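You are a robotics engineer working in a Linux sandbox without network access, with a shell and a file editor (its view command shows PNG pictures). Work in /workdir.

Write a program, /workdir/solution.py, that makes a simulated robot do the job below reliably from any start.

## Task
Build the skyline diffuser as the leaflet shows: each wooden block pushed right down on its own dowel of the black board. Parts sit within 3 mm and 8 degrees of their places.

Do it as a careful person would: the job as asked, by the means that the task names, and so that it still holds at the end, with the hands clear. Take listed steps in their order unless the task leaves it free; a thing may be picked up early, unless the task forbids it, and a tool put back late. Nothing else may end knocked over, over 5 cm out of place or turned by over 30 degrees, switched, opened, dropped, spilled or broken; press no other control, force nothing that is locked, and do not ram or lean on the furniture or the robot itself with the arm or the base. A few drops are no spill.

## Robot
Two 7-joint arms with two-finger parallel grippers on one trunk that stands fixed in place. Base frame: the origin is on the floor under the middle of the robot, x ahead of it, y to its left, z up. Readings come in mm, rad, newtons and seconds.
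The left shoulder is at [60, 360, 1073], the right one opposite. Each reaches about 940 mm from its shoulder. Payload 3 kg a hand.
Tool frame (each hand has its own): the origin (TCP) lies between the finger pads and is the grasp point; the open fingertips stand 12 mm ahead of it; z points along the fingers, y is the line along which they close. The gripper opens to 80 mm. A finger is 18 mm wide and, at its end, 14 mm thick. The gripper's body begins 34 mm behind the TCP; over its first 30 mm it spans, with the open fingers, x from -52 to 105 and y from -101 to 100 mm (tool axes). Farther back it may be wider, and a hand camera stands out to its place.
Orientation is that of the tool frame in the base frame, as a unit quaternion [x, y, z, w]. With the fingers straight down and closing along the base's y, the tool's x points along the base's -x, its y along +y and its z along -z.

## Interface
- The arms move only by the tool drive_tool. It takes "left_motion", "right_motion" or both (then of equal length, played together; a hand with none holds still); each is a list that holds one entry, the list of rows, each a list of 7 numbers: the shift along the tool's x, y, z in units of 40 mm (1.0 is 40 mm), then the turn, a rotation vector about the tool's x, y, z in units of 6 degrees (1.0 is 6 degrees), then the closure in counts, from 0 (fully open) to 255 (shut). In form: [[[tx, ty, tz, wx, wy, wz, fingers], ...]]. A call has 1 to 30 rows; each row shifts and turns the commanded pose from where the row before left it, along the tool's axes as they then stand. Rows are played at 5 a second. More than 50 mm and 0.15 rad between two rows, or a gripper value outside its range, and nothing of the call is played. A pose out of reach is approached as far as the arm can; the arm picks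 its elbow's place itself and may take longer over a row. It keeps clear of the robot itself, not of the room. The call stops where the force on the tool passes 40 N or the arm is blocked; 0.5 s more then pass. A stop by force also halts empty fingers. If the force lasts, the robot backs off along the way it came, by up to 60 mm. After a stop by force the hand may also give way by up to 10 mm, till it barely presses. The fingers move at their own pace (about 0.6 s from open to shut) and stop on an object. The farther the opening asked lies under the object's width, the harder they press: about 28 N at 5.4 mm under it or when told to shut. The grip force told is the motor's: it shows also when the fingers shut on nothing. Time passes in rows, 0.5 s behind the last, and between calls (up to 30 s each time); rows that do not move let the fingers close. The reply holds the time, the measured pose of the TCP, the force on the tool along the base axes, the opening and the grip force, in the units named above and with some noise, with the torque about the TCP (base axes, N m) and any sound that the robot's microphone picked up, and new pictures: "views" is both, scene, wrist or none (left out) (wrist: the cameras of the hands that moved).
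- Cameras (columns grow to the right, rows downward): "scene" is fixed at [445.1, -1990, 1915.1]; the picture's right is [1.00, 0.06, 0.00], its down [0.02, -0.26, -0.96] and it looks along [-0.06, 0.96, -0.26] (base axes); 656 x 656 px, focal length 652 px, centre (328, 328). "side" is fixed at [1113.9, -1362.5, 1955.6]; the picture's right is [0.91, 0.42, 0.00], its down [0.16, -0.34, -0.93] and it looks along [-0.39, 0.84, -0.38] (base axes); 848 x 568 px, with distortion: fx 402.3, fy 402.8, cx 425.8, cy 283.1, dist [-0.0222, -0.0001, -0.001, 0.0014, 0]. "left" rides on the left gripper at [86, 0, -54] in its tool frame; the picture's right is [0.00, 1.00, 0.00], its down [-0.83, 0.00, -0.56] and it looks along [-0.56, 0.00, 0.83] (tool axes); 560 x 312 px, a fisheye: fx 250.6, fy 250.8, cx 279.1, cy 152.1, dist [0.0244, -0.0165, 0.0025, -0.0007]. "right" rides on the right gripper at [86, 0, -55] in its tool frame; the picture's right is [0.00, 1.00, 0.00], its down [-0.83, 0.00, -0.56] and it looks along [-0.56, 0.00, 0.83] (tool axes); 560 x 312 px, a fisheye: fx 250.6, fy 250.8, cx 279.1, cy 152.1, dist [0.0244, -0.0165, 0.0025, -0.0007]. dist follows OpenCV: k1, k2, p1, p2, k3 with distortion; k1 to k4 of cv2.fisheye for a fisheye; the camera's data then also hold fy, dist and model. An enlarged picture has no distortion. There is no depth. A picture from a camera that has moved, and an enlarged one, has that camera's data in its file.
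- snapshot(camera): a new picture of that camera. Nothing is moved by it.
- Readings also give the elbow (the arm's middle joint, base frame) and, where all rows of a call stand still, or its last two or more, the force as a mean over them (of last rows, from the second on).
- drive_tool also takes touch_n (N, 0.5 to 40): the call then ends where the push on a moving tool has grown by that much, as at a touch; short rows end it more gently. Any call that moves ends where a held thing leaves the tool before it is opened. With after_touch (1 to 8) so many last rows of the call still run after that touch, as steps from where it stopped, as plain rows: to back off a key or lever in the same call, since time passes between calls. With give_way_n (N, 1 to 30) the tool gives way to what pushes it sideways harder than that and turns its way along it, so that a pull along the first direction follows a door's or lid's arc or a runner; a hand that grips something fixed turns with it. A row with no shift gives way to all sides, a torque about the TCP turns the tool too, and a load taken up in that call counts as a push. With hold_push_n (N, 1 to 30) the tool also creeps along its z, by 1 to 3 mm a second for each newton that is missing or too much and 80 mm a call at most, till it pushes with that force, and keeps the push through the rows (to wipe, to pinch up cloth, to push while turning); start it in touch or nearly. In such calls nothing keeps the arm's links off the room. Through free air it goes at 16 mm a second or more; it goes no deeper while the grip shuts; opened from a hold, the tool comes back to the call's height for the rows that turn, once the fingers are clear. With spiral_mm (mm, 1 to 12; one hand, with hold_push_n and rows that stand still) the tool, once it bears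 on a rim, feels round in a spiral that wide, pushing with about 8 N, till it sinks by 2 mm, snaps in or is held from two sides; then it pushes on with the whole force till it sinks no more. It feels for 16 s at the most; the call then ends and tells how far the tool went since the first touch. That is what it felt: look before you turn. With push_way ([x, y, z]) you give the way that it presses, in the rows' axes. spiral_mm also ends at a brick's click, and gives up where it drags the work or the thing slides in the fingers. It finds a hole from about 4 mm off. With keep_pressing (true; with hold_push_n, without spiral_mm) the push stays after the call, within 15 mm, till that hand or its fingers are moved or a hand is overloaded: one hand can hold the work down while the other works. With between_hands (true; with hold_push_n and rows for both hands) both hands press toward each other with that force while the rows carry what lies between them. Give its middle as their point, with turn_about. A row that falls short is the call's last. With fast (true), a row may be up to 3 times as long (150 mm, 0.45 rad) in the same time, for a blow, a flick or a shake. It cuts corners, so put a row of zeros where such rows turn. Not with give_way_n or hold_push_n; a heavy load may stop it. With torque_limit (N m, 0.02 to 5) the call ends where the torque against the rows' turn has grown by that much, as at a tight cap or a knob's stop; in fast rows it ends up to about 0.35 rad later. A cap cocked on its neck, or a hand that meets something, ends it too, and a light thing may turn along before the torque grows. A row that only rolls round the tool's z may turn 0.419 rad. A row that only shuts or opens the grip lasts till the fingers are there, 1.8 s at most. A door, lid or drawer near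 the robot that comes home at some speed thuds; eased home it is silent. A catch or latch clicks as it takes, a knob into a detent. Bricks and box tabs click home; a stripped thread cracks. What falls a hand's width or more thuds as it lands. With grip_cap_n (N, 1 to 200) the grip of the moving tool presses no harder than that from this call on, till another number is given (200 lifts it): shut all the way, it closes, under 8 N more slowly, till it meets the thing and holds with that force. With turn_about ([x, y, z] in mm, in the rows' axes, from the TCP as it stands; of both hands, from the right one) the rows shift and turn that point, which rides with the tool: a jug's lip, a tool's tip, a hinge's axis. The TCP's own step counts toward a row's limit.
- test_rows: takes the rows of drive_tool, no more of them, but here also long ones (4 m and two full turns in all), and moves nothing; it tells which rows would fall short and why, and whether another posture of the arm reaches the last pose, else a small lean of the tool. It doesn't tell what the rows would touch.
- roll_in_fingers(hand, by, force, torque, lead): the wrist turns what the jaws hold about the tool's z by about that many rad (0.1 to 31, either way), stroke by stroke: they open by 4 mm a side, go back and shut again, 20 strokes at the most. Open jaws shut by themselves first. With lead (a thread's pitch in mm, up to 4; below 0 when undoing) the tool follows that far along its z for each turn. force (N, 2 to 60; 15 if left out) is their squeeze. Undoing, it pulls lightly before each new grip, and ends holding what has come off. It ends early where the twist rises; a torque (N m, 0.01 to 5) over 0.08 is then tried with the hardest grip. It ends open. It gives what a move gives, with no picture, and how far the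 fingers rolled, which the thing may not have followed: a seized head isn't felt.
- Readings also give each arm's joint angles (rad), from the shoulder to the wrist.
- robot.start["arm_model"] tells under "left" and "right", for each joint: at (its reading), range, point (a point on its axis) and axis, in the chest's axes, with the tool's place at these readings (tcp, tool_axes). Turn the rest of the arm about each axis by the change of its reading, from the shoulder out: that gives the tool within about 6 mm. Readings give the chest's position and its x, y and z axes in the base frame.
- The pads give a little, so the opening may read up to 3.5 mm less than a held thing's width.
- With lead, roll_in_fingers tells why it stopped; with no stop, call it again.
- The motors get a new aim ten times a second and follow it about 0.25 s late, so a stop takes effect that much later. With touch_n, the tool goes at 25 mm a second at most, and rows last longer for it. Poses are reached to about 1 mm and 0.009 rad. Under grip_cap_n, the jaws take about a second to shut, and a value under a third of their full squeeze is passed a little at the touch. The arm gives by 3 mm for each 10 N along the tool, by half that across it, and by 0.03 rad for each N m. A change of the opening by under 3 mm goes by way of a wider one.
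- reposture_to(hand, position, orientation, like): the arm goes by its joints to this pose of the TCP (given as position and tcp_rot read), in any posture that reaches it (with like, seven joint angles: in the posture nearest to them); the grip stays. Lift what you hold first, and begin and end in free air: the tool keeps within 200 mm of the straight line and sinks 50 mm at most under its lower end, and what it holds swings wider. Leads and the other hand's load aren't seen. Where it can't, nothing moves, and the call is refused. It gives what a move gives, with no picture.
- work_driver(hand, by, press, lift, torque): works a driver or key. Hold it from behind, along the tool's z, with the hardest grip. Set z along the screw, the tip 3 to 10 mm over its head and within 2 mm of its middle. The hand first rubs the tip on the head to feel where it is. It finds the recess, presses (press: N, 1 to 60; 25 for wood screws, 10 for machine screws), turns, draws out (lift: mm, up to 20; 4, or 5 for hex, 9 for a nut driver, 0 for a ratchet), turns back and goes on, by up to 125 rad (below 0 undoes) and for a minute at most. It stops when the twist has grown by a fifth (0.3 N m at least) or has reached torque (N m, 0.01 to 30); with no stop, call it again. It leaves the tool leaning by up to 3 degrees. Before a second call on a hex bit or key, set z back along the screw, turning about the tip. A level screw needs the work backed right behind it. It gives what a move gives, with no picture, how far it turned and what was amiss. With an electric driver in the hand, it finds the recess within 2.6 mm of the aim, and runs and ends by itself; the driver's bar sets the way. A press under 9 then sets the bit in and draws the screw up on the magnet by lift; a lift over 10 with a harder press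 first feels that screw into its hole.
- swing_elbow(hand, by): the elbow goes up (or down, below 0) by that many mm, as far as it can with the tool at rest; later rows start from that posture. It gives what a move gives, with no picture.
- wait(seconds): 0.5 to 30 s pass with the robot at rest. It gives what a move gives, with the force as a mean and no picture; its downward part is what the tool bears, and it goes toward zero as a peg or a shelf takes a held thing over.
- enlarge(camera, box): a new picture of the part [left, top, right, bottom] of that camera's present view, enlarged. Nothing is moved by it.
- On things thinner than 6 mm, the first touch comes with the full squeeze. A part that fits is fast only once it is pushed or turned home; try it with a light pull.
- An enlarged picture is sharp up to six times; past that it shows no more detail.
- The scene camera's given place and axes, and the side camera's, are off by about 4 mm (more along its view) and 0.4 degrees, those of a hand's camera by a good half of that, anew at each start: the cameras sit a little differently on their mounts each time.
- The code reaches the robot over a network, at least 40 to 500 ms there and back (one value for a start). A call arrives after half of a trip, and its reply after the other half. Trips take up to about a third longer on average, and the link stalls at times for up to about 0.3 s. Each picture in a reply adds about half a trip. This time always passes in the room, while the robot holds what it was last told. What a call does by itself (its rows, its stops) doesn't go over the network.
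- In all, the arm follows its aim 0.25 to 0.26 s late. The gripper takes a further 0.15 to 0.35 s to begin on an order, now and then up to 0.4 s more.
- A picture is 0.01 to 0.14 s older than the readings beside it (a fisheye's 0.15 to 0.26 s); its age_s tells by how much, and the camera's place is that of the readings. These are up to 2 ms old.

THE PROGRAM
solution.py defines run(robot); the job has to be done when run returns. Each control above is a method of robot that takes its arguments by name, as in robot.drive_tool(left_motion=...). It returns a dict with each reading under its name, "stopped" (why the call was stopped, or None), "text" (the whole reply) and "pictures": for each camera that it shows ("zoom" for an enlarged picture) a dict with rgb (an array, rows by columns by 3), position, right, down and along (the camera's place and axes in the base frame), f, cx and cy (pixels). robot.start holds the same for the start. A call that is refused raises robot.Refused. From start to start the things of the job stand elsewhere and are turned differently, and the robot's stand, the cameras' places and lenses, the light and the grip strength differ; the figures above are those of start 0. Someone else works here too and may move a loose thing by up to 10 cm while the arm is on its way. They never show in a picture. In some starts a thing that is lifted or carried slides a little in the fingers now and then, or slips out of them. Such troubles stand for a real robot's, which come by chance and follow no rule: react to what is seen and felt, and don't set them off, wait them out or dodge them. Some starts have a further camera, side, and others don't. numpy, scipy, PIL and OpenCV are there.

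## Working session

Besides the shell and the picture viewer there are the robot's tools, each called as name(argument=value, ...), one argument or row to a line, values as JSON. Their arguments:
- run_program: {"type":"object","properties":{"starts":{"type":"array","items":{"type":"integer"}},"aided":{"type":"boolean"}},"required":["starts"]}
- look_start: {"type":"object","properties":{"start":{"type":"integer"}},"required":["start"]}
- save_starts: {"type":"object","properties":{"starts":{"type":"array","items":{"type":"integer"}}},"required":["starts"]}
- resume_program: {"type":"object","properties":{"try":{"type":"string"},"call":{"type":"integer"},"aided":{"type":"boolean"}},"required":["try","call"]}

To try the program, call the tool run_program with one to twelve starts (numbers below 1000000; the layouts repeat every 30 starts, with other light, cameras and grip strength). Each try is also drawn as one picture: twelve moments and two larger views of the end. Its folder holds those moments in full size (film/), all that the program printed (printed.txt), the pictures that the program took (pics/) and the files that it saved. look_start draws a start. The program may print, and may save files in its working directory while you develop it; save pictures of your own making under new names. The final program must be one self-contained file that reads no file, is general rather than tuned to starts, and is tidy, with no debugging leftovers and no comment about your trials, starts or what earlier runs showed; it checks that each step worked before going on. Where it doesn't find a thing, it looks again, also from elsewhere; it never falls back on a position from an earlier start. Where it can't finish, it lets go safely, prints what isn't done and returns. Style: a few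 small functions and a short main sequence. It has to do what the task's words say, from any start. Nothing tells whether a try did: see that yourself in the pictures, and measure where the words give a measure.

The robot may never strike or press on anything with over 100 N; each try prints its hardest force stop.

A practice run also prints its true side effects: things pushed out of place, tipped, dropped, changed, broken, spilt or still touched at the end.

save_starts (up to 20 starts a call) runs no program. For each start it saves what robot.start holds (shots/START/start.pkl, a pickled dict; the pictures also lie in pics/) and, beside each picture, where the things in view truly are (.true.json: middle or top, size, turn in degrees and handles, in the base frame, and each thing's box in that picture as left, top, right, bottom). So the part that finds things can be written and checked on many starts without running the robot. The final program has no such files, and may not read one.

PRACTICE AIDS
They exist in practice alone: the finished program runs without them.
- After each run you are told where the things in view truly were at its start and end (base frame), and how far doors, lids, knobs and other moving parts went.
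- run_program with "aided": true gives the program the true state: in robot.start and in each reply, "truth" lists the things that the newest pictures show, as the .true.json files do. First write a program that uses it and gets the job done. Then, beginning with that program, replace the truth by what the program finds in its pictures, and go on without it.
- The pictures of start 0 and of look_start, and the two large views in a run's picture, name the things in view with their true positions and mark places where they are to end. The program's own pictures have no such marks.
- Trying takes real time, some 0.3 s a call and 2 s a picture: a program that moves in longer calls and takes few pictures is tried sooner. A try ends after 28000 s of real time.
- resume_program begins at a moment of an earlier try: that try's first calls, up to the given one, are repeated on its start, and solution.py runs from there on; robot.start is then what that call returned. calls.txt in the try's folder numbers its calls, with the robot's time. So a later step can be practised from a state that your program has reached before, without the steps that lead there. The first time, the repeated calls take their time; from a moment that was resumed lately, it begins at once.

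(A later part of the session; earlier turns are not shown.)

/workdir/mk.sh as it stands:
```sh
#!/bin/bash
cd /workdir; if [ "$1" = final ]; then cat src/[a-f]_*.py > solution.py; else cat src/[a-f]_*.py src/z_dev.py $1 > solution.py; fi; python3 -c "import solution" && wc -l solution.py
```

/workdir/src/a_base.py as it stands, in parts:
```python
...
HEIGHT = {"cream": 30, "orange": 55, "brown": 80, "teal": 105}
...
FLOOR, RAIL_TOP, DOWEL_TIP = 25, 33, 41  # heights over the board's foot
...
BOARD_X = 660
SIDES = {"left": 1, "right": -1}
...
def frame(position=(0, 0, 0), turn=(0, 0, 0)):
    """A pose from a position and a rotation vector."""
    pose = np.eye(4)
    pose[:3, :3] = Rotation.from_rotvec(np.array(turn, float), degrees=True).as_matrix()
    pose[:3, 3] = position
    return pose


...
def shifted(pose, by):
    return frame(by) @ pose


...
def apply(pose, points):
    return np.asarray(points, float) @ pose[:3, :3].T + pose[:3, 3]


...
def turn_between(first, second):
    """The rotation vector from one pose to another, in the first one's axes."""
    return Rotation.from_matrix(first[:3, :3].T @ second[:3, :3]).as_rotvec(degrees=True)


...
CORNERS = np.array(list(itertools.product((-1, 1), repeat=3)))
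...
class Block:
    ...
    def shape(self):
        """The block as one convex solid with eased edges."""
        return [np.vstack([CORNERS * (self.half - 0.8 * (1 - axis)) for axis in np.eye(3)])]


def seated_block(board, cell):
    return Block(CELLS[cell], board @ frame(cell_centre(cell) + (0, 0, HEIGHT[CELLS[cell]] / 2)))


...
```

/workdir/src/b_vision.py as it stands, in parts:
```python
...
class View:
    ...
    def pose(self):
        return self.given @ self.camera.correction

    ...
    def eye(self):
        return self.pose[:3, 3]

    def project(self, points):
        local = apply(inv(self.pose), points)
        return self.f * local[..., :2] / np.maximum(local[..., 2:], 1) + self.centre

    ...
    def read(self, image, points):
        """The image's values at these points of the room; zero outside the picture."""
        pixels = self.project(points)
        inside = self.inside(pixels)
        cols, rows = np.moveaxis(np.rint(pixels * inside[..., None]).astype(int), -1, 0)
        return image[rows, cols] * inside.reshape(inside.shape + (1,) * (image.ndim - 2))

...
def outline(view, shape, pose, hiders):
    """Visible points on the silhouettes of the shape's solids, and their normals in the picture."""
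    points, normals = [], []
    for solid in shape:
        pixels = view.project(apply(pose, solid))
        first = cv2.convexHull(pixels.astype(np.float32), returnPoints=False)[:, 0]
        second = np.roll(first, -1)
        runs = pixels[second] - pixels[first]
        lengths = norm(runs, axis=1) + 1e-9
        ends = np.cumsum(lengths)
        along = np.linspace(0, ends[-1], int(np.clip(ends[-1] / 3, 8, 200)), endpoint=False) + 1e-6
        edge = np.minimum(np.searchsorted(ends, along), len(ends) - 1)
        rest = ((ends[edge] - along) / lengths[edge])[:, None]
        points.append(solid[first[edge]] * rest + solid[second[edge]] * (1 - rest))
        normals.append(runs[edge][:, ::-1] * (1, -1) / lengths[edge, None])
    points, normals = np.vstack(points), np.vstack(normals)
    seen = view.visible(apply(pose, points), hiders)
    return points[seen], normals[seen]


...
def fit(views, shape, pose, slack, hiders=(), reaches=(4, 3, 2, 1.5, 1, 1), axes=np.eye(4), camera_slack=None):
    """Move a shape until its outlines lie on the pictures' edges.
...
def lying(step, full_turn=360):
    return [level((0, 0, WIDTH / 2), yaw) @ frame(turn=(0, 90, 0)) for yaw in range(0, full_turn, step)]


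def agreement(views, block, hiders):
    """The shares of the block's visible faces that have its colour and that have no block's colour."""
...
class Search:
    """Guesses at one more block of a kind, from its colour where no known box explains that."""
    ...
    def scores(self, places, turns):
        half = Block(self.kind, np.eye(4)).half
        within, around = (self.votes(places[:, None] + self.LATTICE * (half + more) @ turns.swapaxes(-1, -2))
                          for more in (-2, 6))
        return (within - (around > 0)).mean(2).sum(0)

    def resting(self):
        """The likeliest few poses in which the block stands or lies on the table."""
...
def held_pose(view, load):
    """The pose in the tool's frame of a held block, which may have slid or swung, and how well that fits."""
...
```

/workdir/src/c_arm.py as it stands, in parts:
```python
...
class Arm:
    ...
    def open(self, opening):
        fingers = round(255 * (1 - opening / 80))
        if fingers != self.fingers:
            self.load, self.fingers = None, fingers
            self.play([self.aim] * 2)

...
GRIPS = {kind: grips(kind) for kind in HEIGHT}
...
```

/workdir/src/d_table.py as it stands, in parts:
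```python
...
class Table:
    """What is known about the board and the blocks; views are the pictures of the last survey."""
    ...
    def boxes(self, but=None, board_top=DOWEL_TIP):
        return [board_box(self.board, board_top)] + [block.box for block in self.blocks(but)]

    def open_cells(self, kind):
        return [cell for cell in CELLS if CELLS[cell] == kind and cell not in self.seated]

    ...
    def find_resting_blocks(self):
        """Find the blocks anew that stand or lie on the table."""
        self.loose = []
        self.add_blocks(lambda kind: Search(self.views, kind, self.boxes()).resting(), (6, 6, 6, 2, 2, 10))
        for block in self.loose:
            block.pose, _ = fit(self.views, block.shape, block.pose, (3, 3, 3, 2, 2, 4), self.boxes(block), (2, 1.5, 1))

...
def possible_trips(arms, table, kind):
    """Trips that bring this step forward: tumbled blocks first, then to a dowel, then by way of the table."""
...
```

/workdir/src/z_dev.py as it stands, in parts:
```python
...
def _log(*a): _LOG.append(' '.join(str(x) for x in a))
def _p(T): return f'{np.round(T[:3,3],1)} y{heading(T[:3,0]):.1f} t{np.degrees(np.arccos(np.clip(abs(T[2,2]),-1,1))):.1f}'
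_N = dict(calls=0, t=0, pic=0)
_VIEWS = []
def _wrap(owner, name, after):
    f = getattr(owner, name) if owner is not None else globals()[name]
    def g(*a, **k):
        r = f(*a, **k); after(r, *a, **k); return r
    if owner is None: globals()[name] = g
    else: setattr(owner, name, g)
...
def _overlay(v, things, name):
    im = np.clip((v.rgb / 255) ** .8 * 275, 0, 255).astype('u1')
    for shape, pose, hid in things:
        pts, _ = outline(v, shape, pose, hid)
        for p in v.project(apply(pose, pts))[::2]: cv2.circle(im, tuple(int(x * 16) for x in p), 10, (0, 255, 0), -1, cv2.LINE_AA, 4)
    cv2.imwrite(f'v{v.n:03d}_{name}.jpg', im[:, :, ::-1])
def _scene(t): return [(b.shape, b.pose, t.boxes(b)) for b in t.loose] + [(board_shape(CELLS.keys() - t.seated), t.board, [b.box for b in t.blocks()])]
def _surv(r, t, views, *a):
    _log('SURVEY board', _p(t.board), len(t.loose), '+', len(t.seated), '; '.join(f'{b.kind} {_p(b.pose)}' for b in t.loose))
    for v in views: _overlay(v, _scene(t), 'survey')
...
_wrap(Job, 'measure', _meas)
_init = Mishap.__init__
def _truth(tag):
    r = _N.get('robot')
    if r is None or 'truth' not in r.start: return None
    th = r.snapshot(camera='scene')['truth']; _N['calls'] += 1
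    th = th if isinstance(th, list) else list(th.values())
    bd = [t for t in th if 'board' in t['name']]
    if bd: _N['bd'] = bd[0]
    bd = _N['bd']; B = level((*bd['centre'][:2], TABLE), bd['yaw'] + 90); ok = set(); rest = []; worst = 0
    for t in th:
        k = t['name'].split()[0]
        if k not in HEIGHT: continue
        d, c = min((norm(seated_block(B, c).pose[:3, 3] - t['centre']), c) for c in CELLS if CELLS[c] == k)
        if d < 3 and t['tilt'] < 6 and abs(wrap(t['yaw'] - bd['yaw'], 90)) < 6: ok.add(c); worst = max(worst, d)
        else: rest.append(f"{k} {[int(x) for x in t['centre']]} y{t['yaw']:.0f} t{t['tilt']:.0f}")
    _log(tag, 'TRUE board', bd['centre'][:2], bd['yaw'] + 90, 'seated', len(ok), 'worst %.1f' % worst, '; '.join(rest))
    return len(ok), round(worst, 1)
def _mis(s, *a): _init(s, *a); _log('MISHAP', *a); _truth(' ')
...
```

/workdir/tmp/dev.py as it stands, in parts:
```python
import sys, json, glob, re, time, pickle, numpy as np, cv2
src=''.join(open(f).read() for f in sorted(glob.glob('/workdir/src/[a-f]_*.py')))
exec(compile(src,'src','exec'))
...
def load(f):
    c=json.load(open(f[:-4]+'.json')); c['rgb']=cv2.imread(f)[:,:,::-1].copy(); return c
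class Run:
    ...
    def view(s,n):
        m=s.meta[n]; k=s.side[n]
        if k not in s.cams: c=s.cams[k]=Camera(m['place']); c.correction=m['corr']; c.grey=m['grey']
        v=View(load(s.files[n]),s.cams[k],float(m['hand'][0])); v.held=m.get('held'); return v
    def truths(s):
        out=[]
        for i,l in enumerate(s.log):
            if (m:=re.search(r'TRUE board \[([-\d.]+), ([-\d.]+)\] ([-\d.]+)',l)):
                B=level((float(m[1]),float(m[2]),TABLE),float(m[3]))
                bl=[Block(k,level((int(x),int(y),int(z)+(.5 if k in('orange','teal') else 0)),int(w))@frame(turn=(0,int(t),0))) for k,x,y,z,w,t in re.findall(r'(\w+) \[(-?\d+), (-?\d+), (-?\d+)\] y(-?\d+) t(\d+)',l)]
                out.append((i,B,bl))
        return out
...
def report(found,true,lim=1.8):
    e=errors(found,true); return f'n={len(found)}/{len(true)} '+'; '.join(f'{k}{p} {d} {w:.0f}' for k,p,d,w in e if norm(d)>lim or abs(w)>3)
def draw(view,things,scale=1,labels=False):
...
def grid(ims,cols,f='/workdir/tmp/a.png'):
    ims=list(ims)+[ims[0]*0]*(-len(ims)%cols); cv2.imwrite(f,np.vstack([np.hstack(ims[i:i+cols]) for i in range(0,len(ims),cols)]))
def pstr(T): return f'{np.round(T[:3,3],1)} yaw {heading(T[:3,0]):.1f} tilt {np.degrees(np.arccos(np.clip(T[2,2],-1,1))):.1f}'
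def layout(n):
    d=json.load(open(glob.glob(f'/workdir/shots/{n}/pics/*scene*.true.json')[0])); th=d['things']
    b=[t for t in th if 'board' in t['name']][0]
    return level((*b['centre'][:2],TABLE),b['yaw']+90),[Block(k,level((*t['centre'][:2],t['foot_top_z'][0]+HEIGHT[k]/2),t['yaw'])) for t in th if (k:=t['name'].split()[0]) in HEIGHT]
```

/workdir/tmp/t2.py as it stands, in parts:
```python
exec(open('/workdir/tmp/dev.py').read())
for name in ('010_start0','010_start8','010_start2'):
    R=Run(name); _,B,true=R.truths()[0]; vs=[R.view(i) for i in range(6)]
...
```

```bash
cd /workdir; python3 - <<'E'
s=open('src/z_dev.py').read()
a=s.index('def _surv('); b=s.index('_init = Mishap')
s=s[:a]+'''def _list(t): return f'{len(t.loose)} + {len(t.seated)} ' + '; '.join(f'{b.kind} {_p(b.pose)}' for b in t.loose)
def _surv(r, t, *a):
    _log('SURVEY board', _p(t.board), _list(t))
    for v in t.views: _overlay(v, _scene(t), 'survey')
_wrap(Table, 'find_resting_blocks', _surv)
_wrap(Table, 'find_other_blocks', _surv)
_wrap(None, 'fit_board', lambda r, views, board, *a, **k: _log('  board', _p(r[0]), 'share %.2f' % r[1], 'moved', (r[0] - board)[:2, 3]))
_wrap(Job, 'calibrate', lambda r, j, arm: _log('CALIB', arm.side, arm.camera.correction[:3, 3], np.round(turn_between(np.eye(4), arm.camera.correction), 2).tolist()))
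_wrap(Job, 'choose', lambda t, *a: _log('TRIP', t.arm.side, t.block.kind, _p(t.block.pose), '->', t.cell or _p(t.goal), 'cost %.0f' % t.cost, 'pick', _p(t.pick), 'put', _p(t.put), 'cpu', round(_time.process_time())))
_confirm = Table.confirm
def _conf(t, v, b):
    v.held = ('close', b.kind, b.pose, [(x.pose, x.half) for x in t.boxes(b, FLOOR)]); r = None
    try: r = _confirm(t, v, b); return r
    finally:
        _log('  close', r, _p(b.pose), 'share %.2f' % fit([v], b.shape, b.pose, (.1,)*6, t.boxes(b, FLOOR), (1,))[1], 'own %.2f plain %.2f' % agreement([v], b, t.boxes(b, FLOOR))); _overlay(v, _scene(t), 'close')
Table.confirm = _conf
def _meas(r, v, load):
    held = load.pose
    _log('  held', r[0][:3, 3], 'change', (r[0] - held)[:3, 3], held[:3,:3] @ turn_between(held, r[0]), 'share %.2f' % r[1]); _overlay(v, [(load.shape, v.tool @ r[0], [])], 'held')
    v.held = ('held', load.kind, held, r[0])
_wrap(None, 'held_pose', _meas)
def _seated(r, t, views, cell):
    _log('  seated?', cell, r)
    if len(views) == 1: views[0].held = ('seat', cell, t.board, set(t.seated)); _overlay(views[0], [(seated_block(t.board, cell).shape, seated_block(t.board, cell).pose, [])], 'seat')
_wrap(Table, 'is_seated', _seated)
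def _hole(r, v, b, end):
    if r or not b.stands: _log('  hole?', b.kind, _p(b.pose), end, r)
    if not b.stands: v.held = ('hole', b.kind, b.pose, end)
_wrap(None, 'shows_hole', _hole)
'''+s[b:]
s=s.replace("if d < 3 and t['tilt'] < 6","if d < 3 and t['tilt'] < 6").replace("return len(ok), round(worst, 1)","return len(ok), round(float(worst), 1), round(_time.time() - _N['t0'])").replace("_N = dict(calls=0, t=0, pic=0)","_N = dict(calls=0, t=0, pic=0, t0=_time.time())")
open('src/z_dev.py','w').write(s)
E
./mk.sh
cat > tmp/t3.py <<'E'
# offline planner simulation
exec(open('/workdir/tmp/dev.py').read())
class A(Arm):
    def __init__(s,side): s.side=side; s.shoulder=np.array([60,360*SIDES[side],1073.])
arms=[A(s) for s in SIDES]
def setup(n,rng):
    B,bl=layout(n); B[0,3]=BOARD_X+5; T=Table(); T.board=B; T.loose=bl
    ys=[b.pose[1,3] for b in bl if b.bottom>744]; lo,hi=min(ys)-42,max(ys)+42
    def bare(p): return -590+B[1,3]*.7+200<p[1]<610+B[1,3]*.7-40 and (p[0]<688 or p[1]>hi+42 or p[1]<lo-42)
    T.is_bare=bare
    for b in bl: b.pose=shifted(b.pose,rng.normal(0,.8,3))@frame(turn=rng.normal(0,.4,3))
    return T
def sim(T,rng,verbose=False):
    extra=[];cost=0
    for kind in HEIGHT:
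        while T.open_cells(kind):
            t=next(possible_trips(arms,T,kind),None)
            if t is None or len(extra)>15: return f'STUCK {kind} {extra}'
            T.loose.remove(t.block); cost=max(cost,t.cost)
            if t.cell: T.seated.add(t.cell)
            else: T.loose.append(Block(t.block.kind,t.goal)); extra.append(f'{kind[0]}:{t.block.kind[0]}{t.goal[:2,3].astype(int)}'+('' if t.goal[2,2]>.9 else 'L'))
            if verbose and (not t.cell): print('  ',t.arm.side,t.block.kind,pstr(t.block.pose),'pick',pstr(t.pick),'put',pstr(t.put),round(t.cost))
    return f'ok maxcost {cost:.0f} '+' '.join(extra)
if __name__=='__main__':
  for n in range(int(sys.argv[1]),30,2):
    rng=np.random.default_rng(n); t0=time.time(); print(n,sim(setup(n,rng),rng),round(time.time()-t0),flush=True)
E
export OMP_NUM_THREADS=1 OPENBLAS_NUM_THREADS=1; python3 -c "
exec(open('/workdir/tmp/dev.py').read()); print({k:len(g) for k,g in GRIPS.items()})"; (python3 tmp/t3.py 0 > tmp/o0 2>&1 &  python3 tmp/t3.py 1 > tmp/o1 2>&1; wait); cat tmp/o0 tmp/o1
```

```text
1338 solution.py
{'cream': 222, 'orange': 164, 'brown': 138, 'teal': 122}
Still running in the background as job /tmp/bash_jobs.1000/3965ebc4af97 (pid 2408).
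```

```bash
cd /workdir; cat tmp/o0 tmp/o1
```

```text
0 ok maxcost 41 c:b[760 469] 48
2 ok maxcost 37 c:b[795 575] c:o[ 620 -335] 42
4 ok maxcost 42 c:b[620 400] b:t[795 435] 26
6 ok maxcost 92 c:c[619 330] c:b[760 540] c:o[ 619 -195] b:t[ 655 -194] 42
8 ok maxcost 52 c:o[620 260] b:t[ 655 -230] 30
10 ok maxcost 41 c:o[760 504] c:o[ 620 -229] b:t[ 654 -230] 34
12 ok maxcost 43 c:o[620 330] c:b[760 540] c:o[ 620 -195] 37
14 ok maxcost 73 c:b[760 504] 30
16 ok maxcost 82 c:c[ 619 -299] c:b[620 364] 58
18 ok maxcost 39 c:b[760 540] c:o[ 620 -370] 58
20 ok maxcost 37 c:o[620 260] c:b[759 505] c:o[ 619 -229] 68
22 ok maxcost 36 c:b[760 505] 40
24 ok maxcost 45 c:o[ 620 -229] c:b[759 505] 44
26 ok maxcost 37  31
1 ok maxcost 34 c:o[619 259] c:b[794 505] c:o[ 620 -265] b:t[ 654 -230] 67
3 ok maxcost 36 c:b[760 505] c:o[ 620 -370] b:t[655 259] 35
5 ok maxcost 84 c:o[ 620 -230] 27
7 ok maxcost 39 c:b[620 400] c:o[ 619 -370] 48
9 ok maxcost 33 c:b[795 505] c:o[ 620 -230] 32
11 ok maxcost 36 c:o[620 260] c:b[760 504] c:o[ 620 -370] b:t[ 655 -230] 41
13 ok maxcost 40 c:o[ 620 -195] 27
15 ok maxcost 47 c:b[760 610] c:o[ 620 -265] 57
17 ok maxcost 46 c:b[760 505] b:t[ 655 -229] 57
19 ok maxcost 38 c:o[620 364] c:b[760 610] b:t[ 655 -159] 64
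21 ok maxcost 93 c:o[620 295] c:o[ 620 -195] 46
23 ok maxcost 44 c:o[620 225] c:b[760 469] 45
25 ok maxcost 44 c:o[620 365] 29
```

```bash
cd /workdir; sleep 45; tail -n 2 tmp/o0 tmp/o1; ./mk.sh
```

```text
==> tmp/o0 <==
24 ok maxcost 45 c:o[ 620 -229] c:b[759 505] 44
26 ok maxcost 37  31

==> tmp/o1 <==
25 ok maxcost 44 c:o[620 365] 29
27 ok maxcost 37 c:o[795 504] 43
1338 solution.py
```

run_program(
  starts=[15],
  aided=true,
)

```text
start 15: the program ran to its end; ended at 1343 s after 511 calls; force stops 0; side effects: sky short on the floor; picture: runs/011_start15/film.png
truly, at the start (base frame, mm): dowel board middle [781.0, 119.0, 760.0], turned -85.0 degrees; cream block middle [773.0, 287.0, 760.0], turned -90.0 degrees; cream block middle [773.0, -67.0, 760.0], turned -90.0 degrees; cream block middle [773.0, 431.0, 760.0], turned -90.0 degrees; cream block middle [773.0, -211.0, 760.0], turned -90.0 degrees; orange block middle [773.0, -139.0, 772.0], turned -90.0 degrees; orange block middle [773.0, 359.0, 772.0], turned -90.0 degrees; orange block middle [773.0, -283.0, 772.0], turned -90.0 degrees; brown block middle [773.0, 503.0, 785.0], turned -90.0 degrees; brown block middle [847.0, 287.0, 785.0], turned -90.0 degrees; brown block middle [847.0, -67.0, 785.0], turned -90.0 degrees; brown block middle [846.0, 453.0, 785.0], turned -158.0 degrees; teal block middle [847.0, -211.0, 797.0], turned -90.0 degrees; teal block middle [847.0, -139.0, 797.0], turned -90.0 degrees; teal block middle [847.0, 359.0, 797.0], turned -90.0 degrees; teal block middle [847.0, -283.0, 797.0], turned -90.0 degrees
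truly, at the end (base frame, mm): dowel board middle [665.0, 120.0, 760.0], turned -85.0 degrees; cream block middle [643.0, 139.0, 780.0], turned -85.0 degrees; cream block middle [733.0, 63.0, 780.0], turned -86.0 degrees; cream block middle [28.0, 314.0, 15.0], turned -179.0 degrees; cream block middle [605.0, 94.0, 780.0], turned -85.0 degrees; orange block middle [618.0, -126.0, 767.0], turned -60.0 degrees; orange block middle [777.0, 358.0, 772.0], turned -92.0 degrees; orange block middle [619.0, -300.0, 767.0], turned -90.0 degrees; brown block middle [794.0, 609.0, 780.0], turned -60.0 degrees; brown block middle [849.0, 284.0, 785.0], turned -92.0 degrees; brown block middle [847.0, -67.0, 785.0], turned -90.0 degrees; brown block middle [619.0, 469.0, 780.0], turned -90.0 degrees; teal block middle [847.0, -211.0, 797.0], turned -90.0 degrees; teal block middle [847.0, -139.0, 797.0], turned -90.0 degrees; teal block middle [850.0, 357.0, 797.0], turned -91.0 degrees; teal block middle [847.0, -283.0, 797.0], turned -90.0 degrees
Looking again, since the brown block is not between the fingers.
Looking again, since a cream block would not go on its dowel.
Looking again, since a block slipped out of the fingers.
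Looking again, since a cream block was not found.
Looking again, since the cream block is not between the fingers.
Looking again, since a cream block was not found.
Looking again, since a cream block was not found.
Not done; blocks that are not on their dowels: 1 cream, 3 orange, 4 brown, 4 teal
END (3, 0.7, 2763)
```

```bash
cd /workdir; grep -E "MISHAP|TRIP|cpu|SURVEY" runs/011_start15/log.txt | cut -c1-200; grep -B5 MISHAP runs/011_start15/log.txt | grep -v SURVEY | cut -c1-170 | head -22
```

```text
SURVEY board [782.8 118.9 740. ] y5.2 t0.0 12 + 0 teal [ 849.  -282.7  797.1] y-1.0 t0.6; brown [775.7 503.1 782.6] y0.3 t0.4; brown [848.8 287.5 783.7] y-0.3 t1.3; brown [849.6 -66.8 782.5] y90.2 t0.
SURVEY board [664.4 120.5 740. ] y4.9 t0.0 15 + 0 teal [ 846.8 -281.8  795.8] y2.6 t0.4; teal [845.9 359.8 797.2] y-1.0 t0.8; teal [ 846.4 -210.4  797. ] y1.0 t0.4; teal [ 845.9 -137.8  796.8] y-0.2 t
TRIP right cream [772.7 -66.2 759.7] y89.8 t0.3 -> (0, 3) cost 35 pick [772.6 -66.2 772.7] y179.9 t10.2 put [731.8  63.8 793. ] y-175.1 t10.0 cpu 52
TRIP right orange [ 774.  -139.9  773. ] y-0.2 t0.6 -> [ 620.  -125.   767.5] y30.0 t0.0 cost 5 pick [ 773.8 -139.8  792.5] y179.8 t10.6 put [ 620. -125.  787.] y-150.0 t10.0 cpu 67
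TRIP right orange [ 772.7 -282.3  772.3] y0.5 t0.8 -> [ 620.  -300.   767.5] y0.0 t0.0 cost 4 pick [ 772.6 -282.5  791.8] y-179.6 t10.4 put [ 620. -300.  787.] y-180.0 t10.0 cpu 79
TRIP right cream [ 773.2 -211.4  760.6] y1.0 t0.4 -> (3, 2) cost 18 pick [ 773.1 -211.3  773.6] y-178.9 t10.3 put [605.   93.4 793. ] y-174.9 t10.0 cpu 83
TRIP left brown [847.  288.7 783.4] y90.0 t0.4 -> [620. 365. 780.] y-180.0 t0.0 cost 17 pick [846.8 288.8 815.4] y90.0 t0.4 put [620. 365. 812.] y-180.0 t0.0 cpu 93
MISHAP the brown block is not between the fingers
SURVEY board [665.4 119.8 740. ] y5.2 t0.0 13 + 2 teal [845.8 360.1 798.6] y-0.5 t0.3; teal [ 847.6 -282.4  794.7] y-0.5 t0.3; teal [ 847.7 -209.6  794.6] y1.3 t0.1; teal [ 847.1 -137.5  795.5] y1.3 t
TRIP left cream [772.1 287.5 761.5] y0.2 t0.5 -> (2, 1) cost 35 pick [772.1 287.4 774.5] y-179.9 t10.0 put [642.9 138.6 793. ] y-174.8 t10.0 cpu 119
TRIP left brown [845.4 454.9 784.3] y22.4 t0.4 -> [620. 470. 780.] y90.0 t0.0 cost 16 pick [845.4 454.7 816.3] y112.4 t19.7 put [620. 470. 812.] y-180.0 t20.0 cpu 126
TRIP left brown [772.3 496.9 785.6] y-2.8 t0.5 -> [795. 610. 780.] y30.0 t0.0 cost 5 pick [772.5 496.8 817.6] y177.2 t9.5 put [795. 610. 812.] y-150.0 t10.0 cpu 132
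TRIP left cream [772.6 431.8 760.2] y-79.7 t89.4 -> [620. 645. 760.] y-135.0 t90.0 cost 49 pick [772.6 431.8 760.2] y-84.7 t0.6 put [620. 645. 760.] y-135.0 t0.0 cpu 156
TRIP left cream [619.2 645.  760. ] y-135.0 t90.0 -> [655. 575. 760.] y90.0 t90.0 cost 50 pick [619.2 645.  760. ] y-135.0 t0.0 put [655. 575. 760.] y90.0 t0.0 cpu 187
TRIP left cream [655.4 574.5 760. ] y90.0 t90.0 -> [620. 645. 755.] y30.0 t0.0 cost 72 pick [655.4 583.5 770. ] y-90.0 t55.0 put [611.3 640.  764. ] y-150.0 t35.0 cpu 193
TRIP left cream [619.7 644.6 755. ] y30.0 t0.0 -> (1, 0) cost 11 pick [619.7 644.6 768. ] y-150.0 t0.0 put [679.7 184.  793. ] y-174.9 t0.0 cpu 195
MISHAP a cream block would not go on its dowel
SURVEY board [664.9 121.  740. ] y5.1 t0.0 12 + 3 teal [ 847.6 -283.   796.1] y1.2 t0.4; teal [ 847.1 -211.   796.9] y0.7 t0.3; teal [ 847.1 -138.6  796.7] y-0.1 t0.5; teal [849.5 359.4 796.8] y-0.8 t
TRIP left cream [617.4 644.7 760.6] y-166.4 t89.7 -> [620. 575. 760.] y90.0 t90.0 cost 49 pick [617.4 644.7 760.6] y-149.9 t0.3 put [620. 575. 760.] y90.0 t0.0 cpu 242
TRIP left cream [620.3 576.1 760. ] y90.0 t90.0 -> [620. 330. 755.] y-0.0 t0.0 cost 72 pick [620.3 585.1 770. ] y-90.0 t55.0 put [610. 330. 764.] y-180.0 t35.0 cpu 246
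MISHAP a block slipped out of the fingers
SURVEY board [664.8 120.1 740. ] y5.0 t0.0 11 + 3 teal [ 847.8 -282.4  795.8] y1.3 t0.5; teal [ 847.2 -210.   797. ] y0.2 t0.2; teal [849.3 357.6 797.7] y90.4 t0.3; teal [ 847.  -137.7  796.6] y0.2 t0
SURVEY board [664.8 120.1 740. ] y5.0 t0.0 11 + 3 teal [ 847.8 -282.4  795.8] y1.3 t0.5; teal [ 847.2 -210.   797. ] y0.2 t0.2; teal [849.3 357.6 797.7] y90.4 t0.3; teal [ 847.  -137.7  796.6] y0.2 t0
SURVEY board [664.8 120.1 740. ] y5.0 t0.0 11 + 3 teal [ 847.8 -282.4  795.8] y1.3 t0.5; teal [ 847.2 -210.   797. ] y0.2 t0.2; teal [849.3 357.6 797.7] y90.4 t0.3; teal [ 847.  -137.7  796.6] y0.2 t0
MISHAP a cream block was not found
SURVEY board [664.7 120.  740. ] y5.1 t0.0 11 + 3 teal [ 847.6 -281.9  796.7] y1.0 t1.4; teal [ 846.7 -209.1  798.4] y0.7 t0.4; teal [849.8 357.9 796.6] y0.5 t1.2; teal [ 847.1 -138.4  797. ] y1.1 t0.
SURVEY board [664.7 120.  740. ] y5.1 t0.0 11 + 3 teal [ 847.6 -281.9  796.7] y1.0 t1.4; teal [ 846.7 -209.1  798.4] y0.7 t0.4; teal [849.8 357.9 796.6] y0.5 t1.2; teal [ 847.1 -138.4  797. ] y1.1 t0.
SURVEY board [664.7 120.  740. ] y5.1 t0.0 12 + 3 teal [ 847.6 -281.9  796.7] y1.0 t1.4; teal [ 846.7 -209.1  798.4] y0.7 t0.4; teal [849.8 357.9 796.6] y0.5 t1.2; teal [ 847.1 -138.4  797. ] y1.1 t0.
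TRIP left cream [605.4 703.1 856.6] y11.6 t38.1 -> [620. 610. 755.] y60.0 t0.0 cost 6 pick [607.4 699.2 862.1] y-168.4 t38.1 put [620. 610. 762.] y-120.0 t0.0 cpu 472
MISHAP the cream block is not between the fingers
SURVEY board [664.7 120.1 740. ] y5.1 t0.0 11 + 3 teal [ 847.  -281.4  796.9] y1.5 t1.0; teal [ 846.4 -208.9  797.9] y0.7 t0.6; teal [849.9 356.8 796.8] y0.3 t0.2; teal [ 846.5 -137.3  798. ] y0.3 t1.
SURVEY board [664.7 120.1 740. ] y5.1 t0.0 11 + 3 teal [ 847.  -281.4  796.9] y1.5 t1.0; teal [ 846.4 -208.9  797.9] y0.7 t0.6; teal [849.9 356.8 796.8] y0.3 t0.2; teal [ 846.5 -137.3  798. ] y0.3 t1.
SURVEY board [664.7 120.1 740. ] y5.1 t0.0 11 + 3 teal [ 847.  -281.4  796.9] y1.5 t1.0; teal [ 846.4 -208.9  797.9] y0.7 t0.6; teal [849.9 356.8 796.8] y0.3 t0.2; teal [ 846.5 -137.3  798. ] y0.3 t1.
MISHAP a cream block was not found
SURVEY board [665.  120.3 740. ] y5.1 t0.0 11 + 3 teal [ 846.9 -282.   797.3] y0.3 t0.3; teal [ 846.5 -209.6  798.1] y0.7 t0.3; teal [849.5 357.7 797.7] y0.0 t0.3; teal [ 845.9 -137.7  798. ] y88.9 t1
SURVEY board [665.  120.3 740. ] y5.1 t0.0 11 + 3 teal [ 846.9 -282.   797.3] y0.3 t0.3; teal [ 846.5 -209.6  798.1] y0.7 t0.3; teal [849.5 357.7 797.7] y0.0 t0.3; teal [ 845.9 -137.7  798. ] y88.9 t1
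SURVEY board [665.  120.3 740. ] y5.1 t0.0 11 + 3 teal [ 846.9 -282.   797.3] y0.3 t0.3; teal [ 846.5 -209.6  798.1] y0.7 t0.3; teal [849.5 357.7 797.7] y0.0 t0.3; teal [ 845.9 -137.7  798. ] y88.9 t1
MISHAP a cream block was not found
cpu 631
  close True [846.7 285.1 783.5] y90.3 t0.4 share 0.99 own 1.00 plain 0.00
   c142 333.7 l [847.2, 285.5, 884.6] F[-0.3, 0.4, 0.1] w50.3 g0.0   
   c143 337.2 l [848.0, 285.5, 817.2] F[-0.5, -0.4, -0.2] w50.3 g0.0 {'touch_n': 6}  
   c144 look #37 l
  close False [846.9 284.  784.5] y90.5 t0.4 share 1.00 own 0.78 plain 0.22
MISHAP the brown block is not between the fingers
--
   c296 703.9 l [681.6, 184.3, 813.7] F[-0.6, 0.3, -0.5] w39.9 g25.2   
   c297 705.0 l [680.7, 184.0, 810.1] F[-0.2, -0.1, 0.5] w39.9 g25.9 {'touch_n': 8} STOP stopped in row 3 (left hand): touch; the commanded pose now li 
   c298 706.0 l [681.8, 184.0, 813.6] F[-0.7, -0.1, -0.3] w39.9 g25.0   
   c299 707.2 l [682.1, 183.9, 809.8] F[-0.3, 0.1, 0.3] w39.9 g25.0 {'touch_n': 8} STOP stopped in row 4 (left hand): touch; the commanded pose now li 
   c300 708.2 l [680.9, 183.7, 814.0] F[-0.7, -0.4, -0.7] w39.9 g25.1   
MISHAP a cream block would not go on its dowel
--
   c355 857.1 l [609.5, 330.6, 895.5] F[-0.2, -0.1, -0.2] w40.0 g25.2   
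   c356 look #82 l
  held [-3.3  0.4 13.2] change [ 0.2  0.4 -1.2] [ 0.8 -1.2 -0.3] share 0.99
   c357 858.2 l [610.7, 329.7, 896.0] F[0.3, 0.3, 0.5] w40.0 g25.0   
   c358 860.5 l [610.3, 329.6, 861.1] F[-0.1, 0.2, 0.6] w0.1 g19.4 {'touch_n': 6} STOP stopped in row 8 (left hand): the held thing left the tool; the commanded pose is n
MISHAP a block slipped out of the fingers
--
   c393 945.1 r [500.6, -377.7, 1038.5] F[-0.7, 0.0, 0.3] w79.7 g0.1   
```

```bash
cd /workdir; grep "TRUE" runs/011_start15/log.txt | sed -n 2,4p | cut -c1-520; sed -n 20,32p runs/011_start15/log.txt | cut -c1-120; grep -n "hole?" runs/011_start15/log.txt; for s in 0 8 15 2; do ls -l --time-style=+%T runs/010_start$s/pics | awk '{print $6}' | sort | sed -n '2p;$p' | tr '\n' ' '; ls -l --time-style=+%T runs/010_start$s/log.txt | awk '{print $6}'; done; grep -B1 "hole?" runs/011_start15/log.txt -B3 | grep look; grep -A12 "TRIP left cream \[772.6" runs/011_start15/log.txt | cut -c1-130
```

```text
  TRUE board [665.0, 120.0] 5.0 seated 2 worst 0.7 cream [773, 287, 760] y-90 t0; cream [773, 431, 760] y-90 t0; orange [618, -126, 767] y-60 t0; orange [773, 359, 772] y-90 t0; orange [619, -300, 767] y-90 t0; brown [773, 503, 785] y-90 t0; brown [847, 287, 785] y-90 t0; brown [847, -67, 785] y-90 t0; brown [846, 453, 785] y-158 t0; teal [847, -211, 797] y-90 t0; teal [847, -139, 797] y-90 t0; teal [847, 359, 797] y-90 t0; teal [847, -283, 797] y-90 t0
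  TRUE board [665.0, 120.0] 5.0 seated 3 worst 0.7 cream [673, 183, 806] y13 t87; orange [618, -126, 767] y-60 t0; orange [777, 358, 772] y-92 t0; orange [619, -300, 767] y-90 t0; brown [794, 609, 780] y-60 t0; brown [849, 284, 785] y-92 t0; brown [847, -67, 785] y-90 t0; brown [619, 469, 780] y-90 t0; teal [847, -211, 797] y-90 t0; teal [847, -139, 797] y-90 t0; teal [850, 357, 797] y-91 t0; teal [847, -283, 797] y-90 t0
  TRUE board [665.0, 120.0] 5.0 seated 3 worst 0.7 cream [22, 314, 21] y-179 t20; orange [618, -126, 767] y-60 t0; orange [777, 358, 772] y-92 t0; orange [619, -300, 767] y-90 t0; brown [794, 609, 780] y-60 t0; brown [849, 284, 785] y-92 t0; brown [847, -67, 785] y-90 t0; brown [619, 469, 780] y-90 t0; teal [847, -211, 797] y-90 t0; teal [847, -139, 797] y-90 t0; teal [850, 357, 797] y-91 t0; teal [847, -283, 797] y-90 t0
   c18 44.4 r [501.1, -379.2, 1040.1] F[0.6, 0.2, 0.4] w79.9 g0.0   
   c19 45.9 l [501.1, 379.6, 1040.2] F[0.3, 0.3, -0.1] w34.1 g0.1   
   c20 50.5 l [692.0, 110.5, 883.5] F[-0.2, -0.2, 0.1] w34.1 g0.1   
   c21 54.9 l [691.3, 110.7, 792.4] F[-1.0, 1.0, -0.4] w34.1 g0.1 {'touch_n': 6}  
   c22 57.1 l [692.2, 109.9, 777.5] F[0.2, 0.4, 0.3] w34.1 g0.0 {'touch_n': 4} STOP stopped in row 8 (left hand): touch;
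   c23 58.0 l [691.9, 110.1, 778.4] F[-0.5, -0.3, 1.3] w34.1 g0.0   
   c24 60.8 l [689.9, 109.7, 778.4] F[-6.9, -0.3, 1.2] w16.5 g6.1 {'grip_cap_n': 6}  
   c25 61.9 l [689.9, 109.7, 778.4] F[-5.6, 0.6, 1.1] w16.4 g23.5 {'grip_cap_n': 200}  
   c26 64.9 l [574.0, 111.4, 781.2] F[10.3, 0.1, 0.1] w16.4 g23.3   
   c27 66.7 l [574.0, 111.4, 781.2] F[-0.8, -0.6, 0.0] w33.7 g0.2   
   c28 68.5 l [568.6, 109.9, 882.7] F[0.7, -0.5, 0.1] w33.7 g0.1   
   c29 69.8 l [568.6, 109.9, 882.6] F[-0.2, -0.8, -0.6] w79.3 g0.0   
   c30 71.4 l [656.3, 136.6, 898.8] F[0.7, 0.4, -0.1] w79.3 g0.0   
74:  hole? cream [771.9 282.5 761.6] y70.2 t89.7 -1 False
78:  hole? cream [774.5 428.4 765. ] y-45.7 t89.5 -1 False
200:  hole? cream [772.  432.7 760.3] y-84.2 t89.4 -1 False
397:  hole? cream [617.4 644.7 760.6] y-166.4 t89.7 -1 False
518:  hole? cream [605.4 703.1 856.6] y11.6 t38.1 -1 False
00:00:00 00:00:00 00:50:38
00:00:00 00:00:00 00:55:16
00:00:00 00:00:00 00:18:58
00:00:00 00:00:00 00:46:57
   c64 look #20 l
   c67 look #21 l
   c166 look #44 l
   c329 look #76 l
   c429 look #111 l
TRIP left cream [772.6 431.8 760.2] y-79.7 t89.4 -> [620. 645. 760.] y-135.0 t90.0 cost 49 pick [772.6 431.8 760.2] y-84.7 t0.6 pu
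   c218 517.0 l [773.3, 432.4, 886.4] F[0.2, -0.7, -0.2] w49.8 g0.1   
   c219 look #55 l
  close True [772.2 433.5 760.2] y-80.9 t89.4 share 0.70 own 1.00 plain 0.00
   c220 518.3 l [772.8, 433.5, 886.2] F[-0.4, -0.3, 0.2] w49.8 g0.1   
   c221 524.1 l [772.9, 434.2, 762.2] F[-1.6, -0.9, 3.8] w50.3 g0.9 {'touch_n': 6}  
   c222 look #56 l
  close True [770.6 432.3 760.9] y-84.2 t89.4 share 0.84 own 0.56 plain 0.00
   c223 526.2 l [773.5, 434.3, 762.4] F[-1.5, -0.3, 3.9] w40.2 g25.0   
   c224 528.2 l [773.1, 435.4, 893.2] F[-0.8, -0.8, -0.5] w40.0 g25.1   
   c225 531.1 l [621.0, 646.0, 892.7] F[0.7, -0.4, 0.1] w40.0 g25.2   
   c226 look #57 l
  held [5.4 0.1 4. ] change [3.6 0.1 2.5] [  1.6 -16.   -1.2] share 0.87
```

```bash
cd /workdir; cat > tmp/t4.py <<'E'
exec(open('/workdir/tmp/dev.py').read())
R=Run('011_start15'); _,B,true=R.truths()[0]; B[:2,3]=665,120
vs=[R.view(i) for i in range(14,20)]
T=Table(); T.board=B; T.views=vs; T.find_resting_blocks(); print(report(T.loose,true))
ims=[]
for l in (0,1):
  for v in vs[:3]:
    im=draw(v,[(b.shape,b.pose,T.boxes(b)) for b in T.loose if b.kind=='cream'],2,l); c=(v.project(np.array([790,380,770.]))*2).astype(int); c[0]=np.clip(c[0],220,900)
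    ims.append(im[c[1]-150:c[1]+150,c[0]-220:c[0]+220])
grid(ims,3)
for t in true:
    if t.kind!='cream': continue
    T.loose=[b for b in true if b is not t]; h=T.boxes()
    p,sh=fit(vs,t.shape,t.pose,(6,6,6,2,2,10),h); print(pstr(p),sh,agreement(vs,Block('cream',p),h))
    S=Search(vs,'cream',h)
    for g in S.resting():
        p,sh=fit(vs,t.shape,g,(6,6,6,2,2,10),h); print('    ',pstr(g),'score %.2f'%S.scores(g[None,:3,3],g[:3,:3])[0],'->',pstr(p),round(sh,2),np.round(agreement(vs,Block('cream',p),h),2).tolist())
E
python3 tmp/t4.py
```

```text
n=15/15 c[773 287] [-2.9 -1.6  1.8] -21; c[773 431] [ 1.5 -2.6  5. ] 44; o[773 359] [-0.4  2.2 -1.7] 0; b[773 503] [-1.7  0.2  2.8] -1; b[847 287] [-0.2  1.7 -1.7] -2; b[846 453] [ 0.2  3.  -2.2] 2; t[ 847 -283] [-0.2  1.2 -1.7] 3
[772.1 287.  761. ] yaw -90.2 tilt 0.2 0.5714285714285714 (np.float64(0.8985507246376812), np.float64(0.0))
     [773. 290. 758.] yaw 10.0 tilt 0.0 score 2.30 -> [772.9 288.8 759.1] yaw 1.5 tilt 0.1 0.53 [0.86, 0.01]
     [773. 290. 758.] yaw 80.0 tilt 0.0 score 2.30 -> [772.  287.7 760.6] yaw 86.4 tilt 0.2 0.58 [0.86, 0.03]
     [773. 290. 763.] yaw 10.0 tilt 90.0 score 2.30 -> [775.1 290.5 763.4] yaw 84.3 tilt 89.9 0.54 [0.87, 0.01]
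     [773. 286. 763.] yaw 90.0 tilt 90.0 score 2.10 -> [770.4 285.4 761.8] yaw 52.2 tilt 89.9 0.53 [0.96, 0.0]
[772.7 -66.3 759.7] yaw -90.2 tilt 0.2 0.6057142857142858 (np.float64(0.8947368421052632), np.float64(0.013157894736842105))
     [773. -66. 763.] yaw 90.0 tilt 90.0 score 2.75 -> [773.5 -65.  760.5] yaw 14.6 tilt 89.9 0.3 [0.95, 0.0]
     [773. -66. 758.] yaw 0.0 tilt 0.0 score 2.50 -> [772.7 -66.3 759.6] yaw -0.1 tilt 0.2 0.61 [0.89, 0.01]
     [773. -66. 758.] yaw 80.0 tilt 0.0 score 2.50 -> [772.7 -66.2 759.6] yaw 89.2 tilt 0.2 0.62 [0.89, 0.01]
     [773. -66. 763.] yaw 10.0 tilt 90.0 score 2.45 -> [774.9 -66.6 762.4] yaw 17.2 tilt 89.6 0.57 [0.88, 0.0]
[772.2 430.9 761.3] yaw -89.8 tilt 0.1 0.5779816513761468 (np.float64(0.9148936170212766), np.float64(0.02127659574468085))
     [773. 434. 763.] yaw 90.0 tilt 90.0 score 1.85 -> [770.5 433.9 762.9] yaw -60.2 tilt 90.3 0.48 [1.0, 0.0]
     [777. 430. 758.] yaw 0.0 tilt 0.0 score 1.55 -> [774.9 429.6 755.7] yaw -0.0 tilt 0.1 0.55 [0.76, 0.04]
     [773. 430. 763.] yaw 20.0 tilt 90.0 score 1.55 -> [773.1 429.9 762.5] yaw 47.6 tilt 90.0 0.35 [0.92, 0.0]
     [773. 430. 763.] yaw 0.0 tilt 90.0 score 1.50 -> [774.5 428.6 764.6] yaw -51.1 tilt 89.8 0.63 [0.91, 0.06]
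[ 772.4 -210.5  760.7] yaw -89.8 tilt 0.2 0.7103448275862069 (np.float64(0.8421052631578947), np.float64(0.0))
     [ 773. -210.  758.] yaw 10.0 tilt 0.0 score 2.35 -> [ 772.6 -210.3  760.3] yaw 1.7 tilt 0.2 0.7 [0.84, 0.0]
     [ 773. -210.  758.] yaw 80.0 tilt 0.0 score 1.95 -> [ 772.4 -210.4  760.5] yaw 88.7 tilt 0.3 0.66 [0.85, 0.0]
     [ 773. -210.  763.] yaw 10.0 tilt 90.0 score 1.90 -> [ 774.3 -210.5  764.5] yaw 14.5 tilt 89.7 0.57 [0.85, 0.0]
     [ 773. -214.  763.] yaw 90.0 tilt 90.0 score 1.90 -> [ 772.6 -211.9  763.5] yaw 19.3 tilt 90.0 0.37 [0.9, 0.0]
```

View /workdir/tmp/a.png

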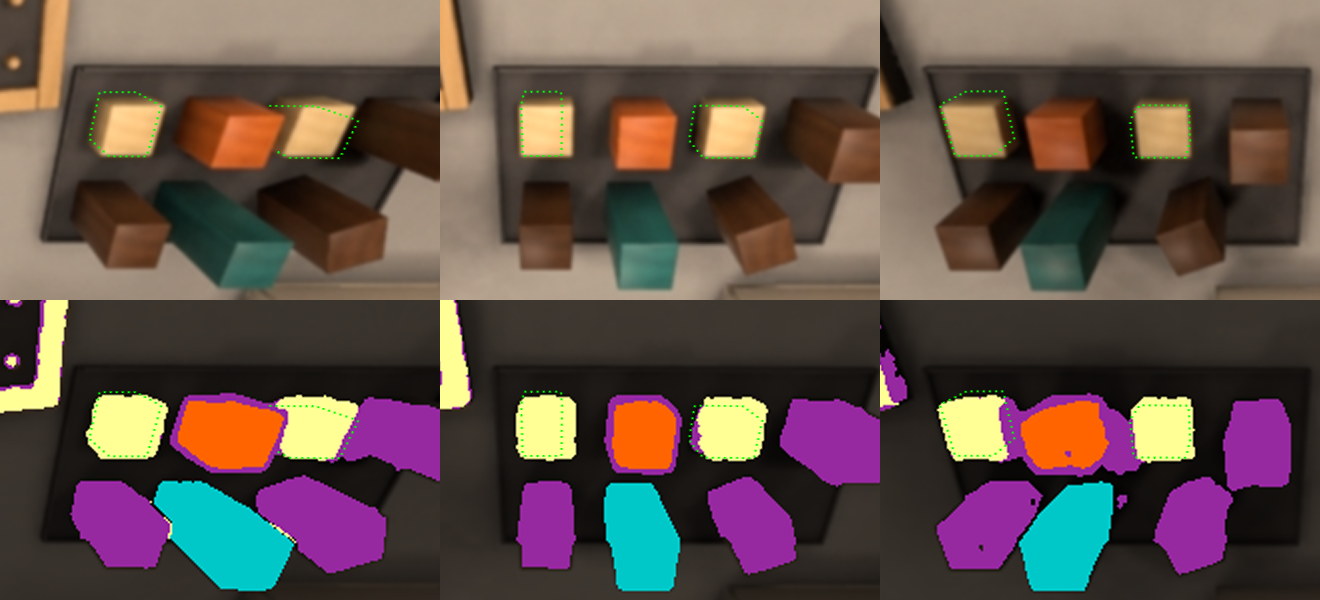

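```bash
cd /workdir; cat > tmp/ed.py <<'E'
def sub(f,a,b):
    f='/workdir/src/'+f; s=open(f).read(); assert s.count(a)==1,(f,a,s.count(a)); open(f,'w').write(s.replace(a,b))
def cut(f,a,b,new):
    f='/workdir/src/'+f; s=open(f).read(); assert s.count(a)==1,(f,a,s.count(a)); i=s.index(a); j=s.index(b,i+1) if b else len(s); open(f,'w').write(s[:i]+new+s[j:])
A,B,C,D,J,Z='a_base.py','b_vision.py','c_arm.py','d_table.py','e_job.py','z_dev.py'
E
python3 - <<'E'
exec(open('/workdir/tmp/ed.py').read())
sub(A,'''        """The block as one convex solid with eased edges."""
        return [np.vstack([CORNERS * (self.half - 0.8 * (1 - axis)) for axis in np.eye(3)])]
''','''        """Its six faces, less a little for the eased edges; corners run clockwise as seen from outside."""
        square = np.array([(1, -1, -1), (1, -1, 1), (1, 1, 1), (1, 1, -1)])
        return [np.roll(side, axis, axis=1) * (self.half - 0.3) for axis in range(3) for side in (square, -square[::-1])]
''')
sub(B,'''    """Visible points on the silhouettes of the shape's solids, and their normals in the picture."""
    points, normals = [], []
    for solid in shape:
        pixels = view.project(apply(pose, solid))
''','''    """Visible points on the outlines of the shape's convex solids and flat faces, and their normals in the picture."""
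    points, normals = [np.empty((0, 3))], [np.empty((0, 2))]
    for solid in shape:
        pixels = view.project(apply(pose, solid))
        if len(solid) == 4 and cv2.contourArea(pixels.astype(np.float32), True) < 1.5 * np.ptp(pixels, axis=0).max():
            continue  # a face that is turned away, or seen edge on
''')
E
cat > tmp/t5.py <<'E'
exec(open('/workdir/tmp/dev.py').read())
for name,idx,bxy in (('011_start15',range(14,20),(665,120)),('010_start0',range(6),None),('010_start8',range(6),None),('010_start2',range(6),None)):
    R=Run(name); _,B,true=R.truths()[0]; vs=[R.view(i) for i in idx]
    if bxy: B[:2,3]=bxy
    T=Table(); T.board=B; T.views=vs; t=time.time(); T.find_resting_blocks(); print(name,round(time.time()-t),report(T.loose,true))
    for t in true:
        if t.kind!='cream': continue
        T.loose=[b for b in true if b is not t]; h=T.boxes()
        out=[]
        for g in [t.pose]+[shifted(l,(*t.pose[:2,3],745)) for l in lying(90,180)]:
            p,sh=fit(vs,t.shape,g,(6,6,6,2,2,10),h); out.append(round(sh,2))
        print('   ',np.array(out).tolist(),end='')
    print()
E
export OMP_NUM_THREADS=1 OPENBLAS_NUM_THREADS=1; python3 tmp/t5.py
```

```text
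011_start15 25 n=15/15 b[773 503] [-1.9 -0.   3.6] -1; b[847 287] [-0.6  1.8 -1.8] 1
    [0.68, 0.41, 0.46]    [0.69, 0.43, 0.42]    [0.72, 0.53, 0.52]    [0.74, 0.44, 0.53]
010_start0 31 n=15/15 
    [0.68, 0.45, 0.49]    [0.79, 0.38, 0.35]    [0.74, 0.39, 0.48]    [0.81, 0.55, 0.42]
010_start8 33 n=15/15 b[665 408] [-2.6  3.9  1.8] -0; b[847 208] [ 2.   0.6 -1.4] 0; b[ 847 -167] [ 1.7 -0.  -1.3] -0; t[ 847 -239] [ 2.1 -0.1 -1.3] 0; t[846 280] [-0.3  1.8 -0.4] -1
    [0.68, 0.37, 0.39]    [0.84, 0.42, 0.49]    [0.59, 0.44, 0.41]    [0.74, 0.4, 0.47]
010_start2 23 n=15/15 c[778 384] [-1.   1.5  0.8] 0; b[782 456] [-2.3  1.3  1. ] -1; b[852 380] [-1.3  1.9  0.8] 1; t[848 308] [ 1.2  1.5 -0.9] 1
    [0.8, 0.37, 0.54]    [0.82, 0.43, 0.5]    [0.86, 0.43, 0.65]    [0.84, 0.49, 0.48]
```

```bash
cd /workdir; cat > tmp/t6.py <<'E'
exec(open('/workdir/tmp/dev.py').read())
ims=[]
for name in ('011_start15','010_start8','010_start2'):
    R=Run(name); out=[]
    for m in R.meta:
        h=m.get('held')
        if not h or h[0] in('close','seat','hole'): continue
        kind,prior,res=h[-3:]; v=R.view(m['n'])
        if (v.tool@res)[2,3]<840: continue
        t=time.time(); p,sh=held_pose(v,Block(kind,prior)); 
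        out.append(f"{m['n']}{kind[0]} {sh:.2f} {norm((p-res)[:3,3]):.1f}/{norm(turn_between(p,res)):.1f}")
        if len(ims)<8 and (sh<.85 or norm((p-res)[:3,3])>1.5) and m['n']%2: ims.append(draw(v,[(Block(kind,p).shape,v.tool@p,[])])[150:470,120:440])
    print(name,'; '.join(out))
grid(ims,4)
E
python3 tmp/t6.py
```

```text
011_start15 24c 0.95 0.8/1.1; 28o 0.98 0.5/0.2; 31o 0.98 2.0/1.0; 34c 0.97 0.7/1.0; 47c 0.99 0.4/0.5; 51b 0.99 0.6/0.7; 54b 0.94 0.4/0.2; 57c 0.91 3.8/13.6; 60c 0.91 8.5/4.1; 63c 0.74 24.9/44.0; 66c 0.90 3.9/19.6; 67c 0.90 11.5/18.7; 68c 0.92 2.1/27.1; 69c 0.85 8.5/1.2; 79c 1.00 1.1/0.8; 82c 1.00 1.2/1.0
010_start8 15c 1.00 0.6/2.1; 29c 0.99 0.3/0.7; 32c 1.00 0.6/0.4; 35c 0.98 0.9/0.6; 37c 0.97 9.6/4.8; 39c 0.98 10.1/2.5; 41c 0.99 9.6/5.1; 50c 0.95 1.5/1.5; 53o 1.00 0.4/0.6; 55o 1.00 0.4/0.6; 58o 1.00 0.2/0.5; 61o 0.97 0.4/0.3; 64b 1.00 0.5/0.5; 67b 1.00 0.5/0.7; 70b 0.93 0.5/0.4; 79b 0.99 0.5/0.6; 80b 0.99 0.5/1.0; 81b 0.99 0.5/1.0; 82b 0.99 0.5/1.0; 90b 1.00 0.4/0.6; 93t 0.97 0.9/1.3; 96t 1.00 0.5/0.8; 98t 0.99 0.5/0.7; 101t 0.99 0.7/0.8; 104t 0.99 0.5/0.8
010_start2 15c 1.00 0.3/2.0; 18c 1.00 0.2/0.9; 22c 1.00 0.3/2.1; 26c 0.99 0.4/0.7; 29o 0.96 0.5/1.6; 32o 1.00 0.5/0.5; 35o 1.00 0.4/0.5; 38b 1.00 0.5/0.5; 41b 1.00 0.5/0.8; 43b 1.00 0.5/0.6; 45b 1.00 0.6/0.7; 47b 1.00 0.5/0.6; 56b 1.00 0.5/0.7; 58b 1.00 0.5/0.7; 61b 1.00 0.5/0.8; 64b 0.99 0.7/0.6; 67t 1.00 0.7/0.8; 70t 0.99 0.4/0.5; 72t 1.00 0.8/1.4; 75t 1.00 0.8/0.8; 78t 1.00 0.6/0.6
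```

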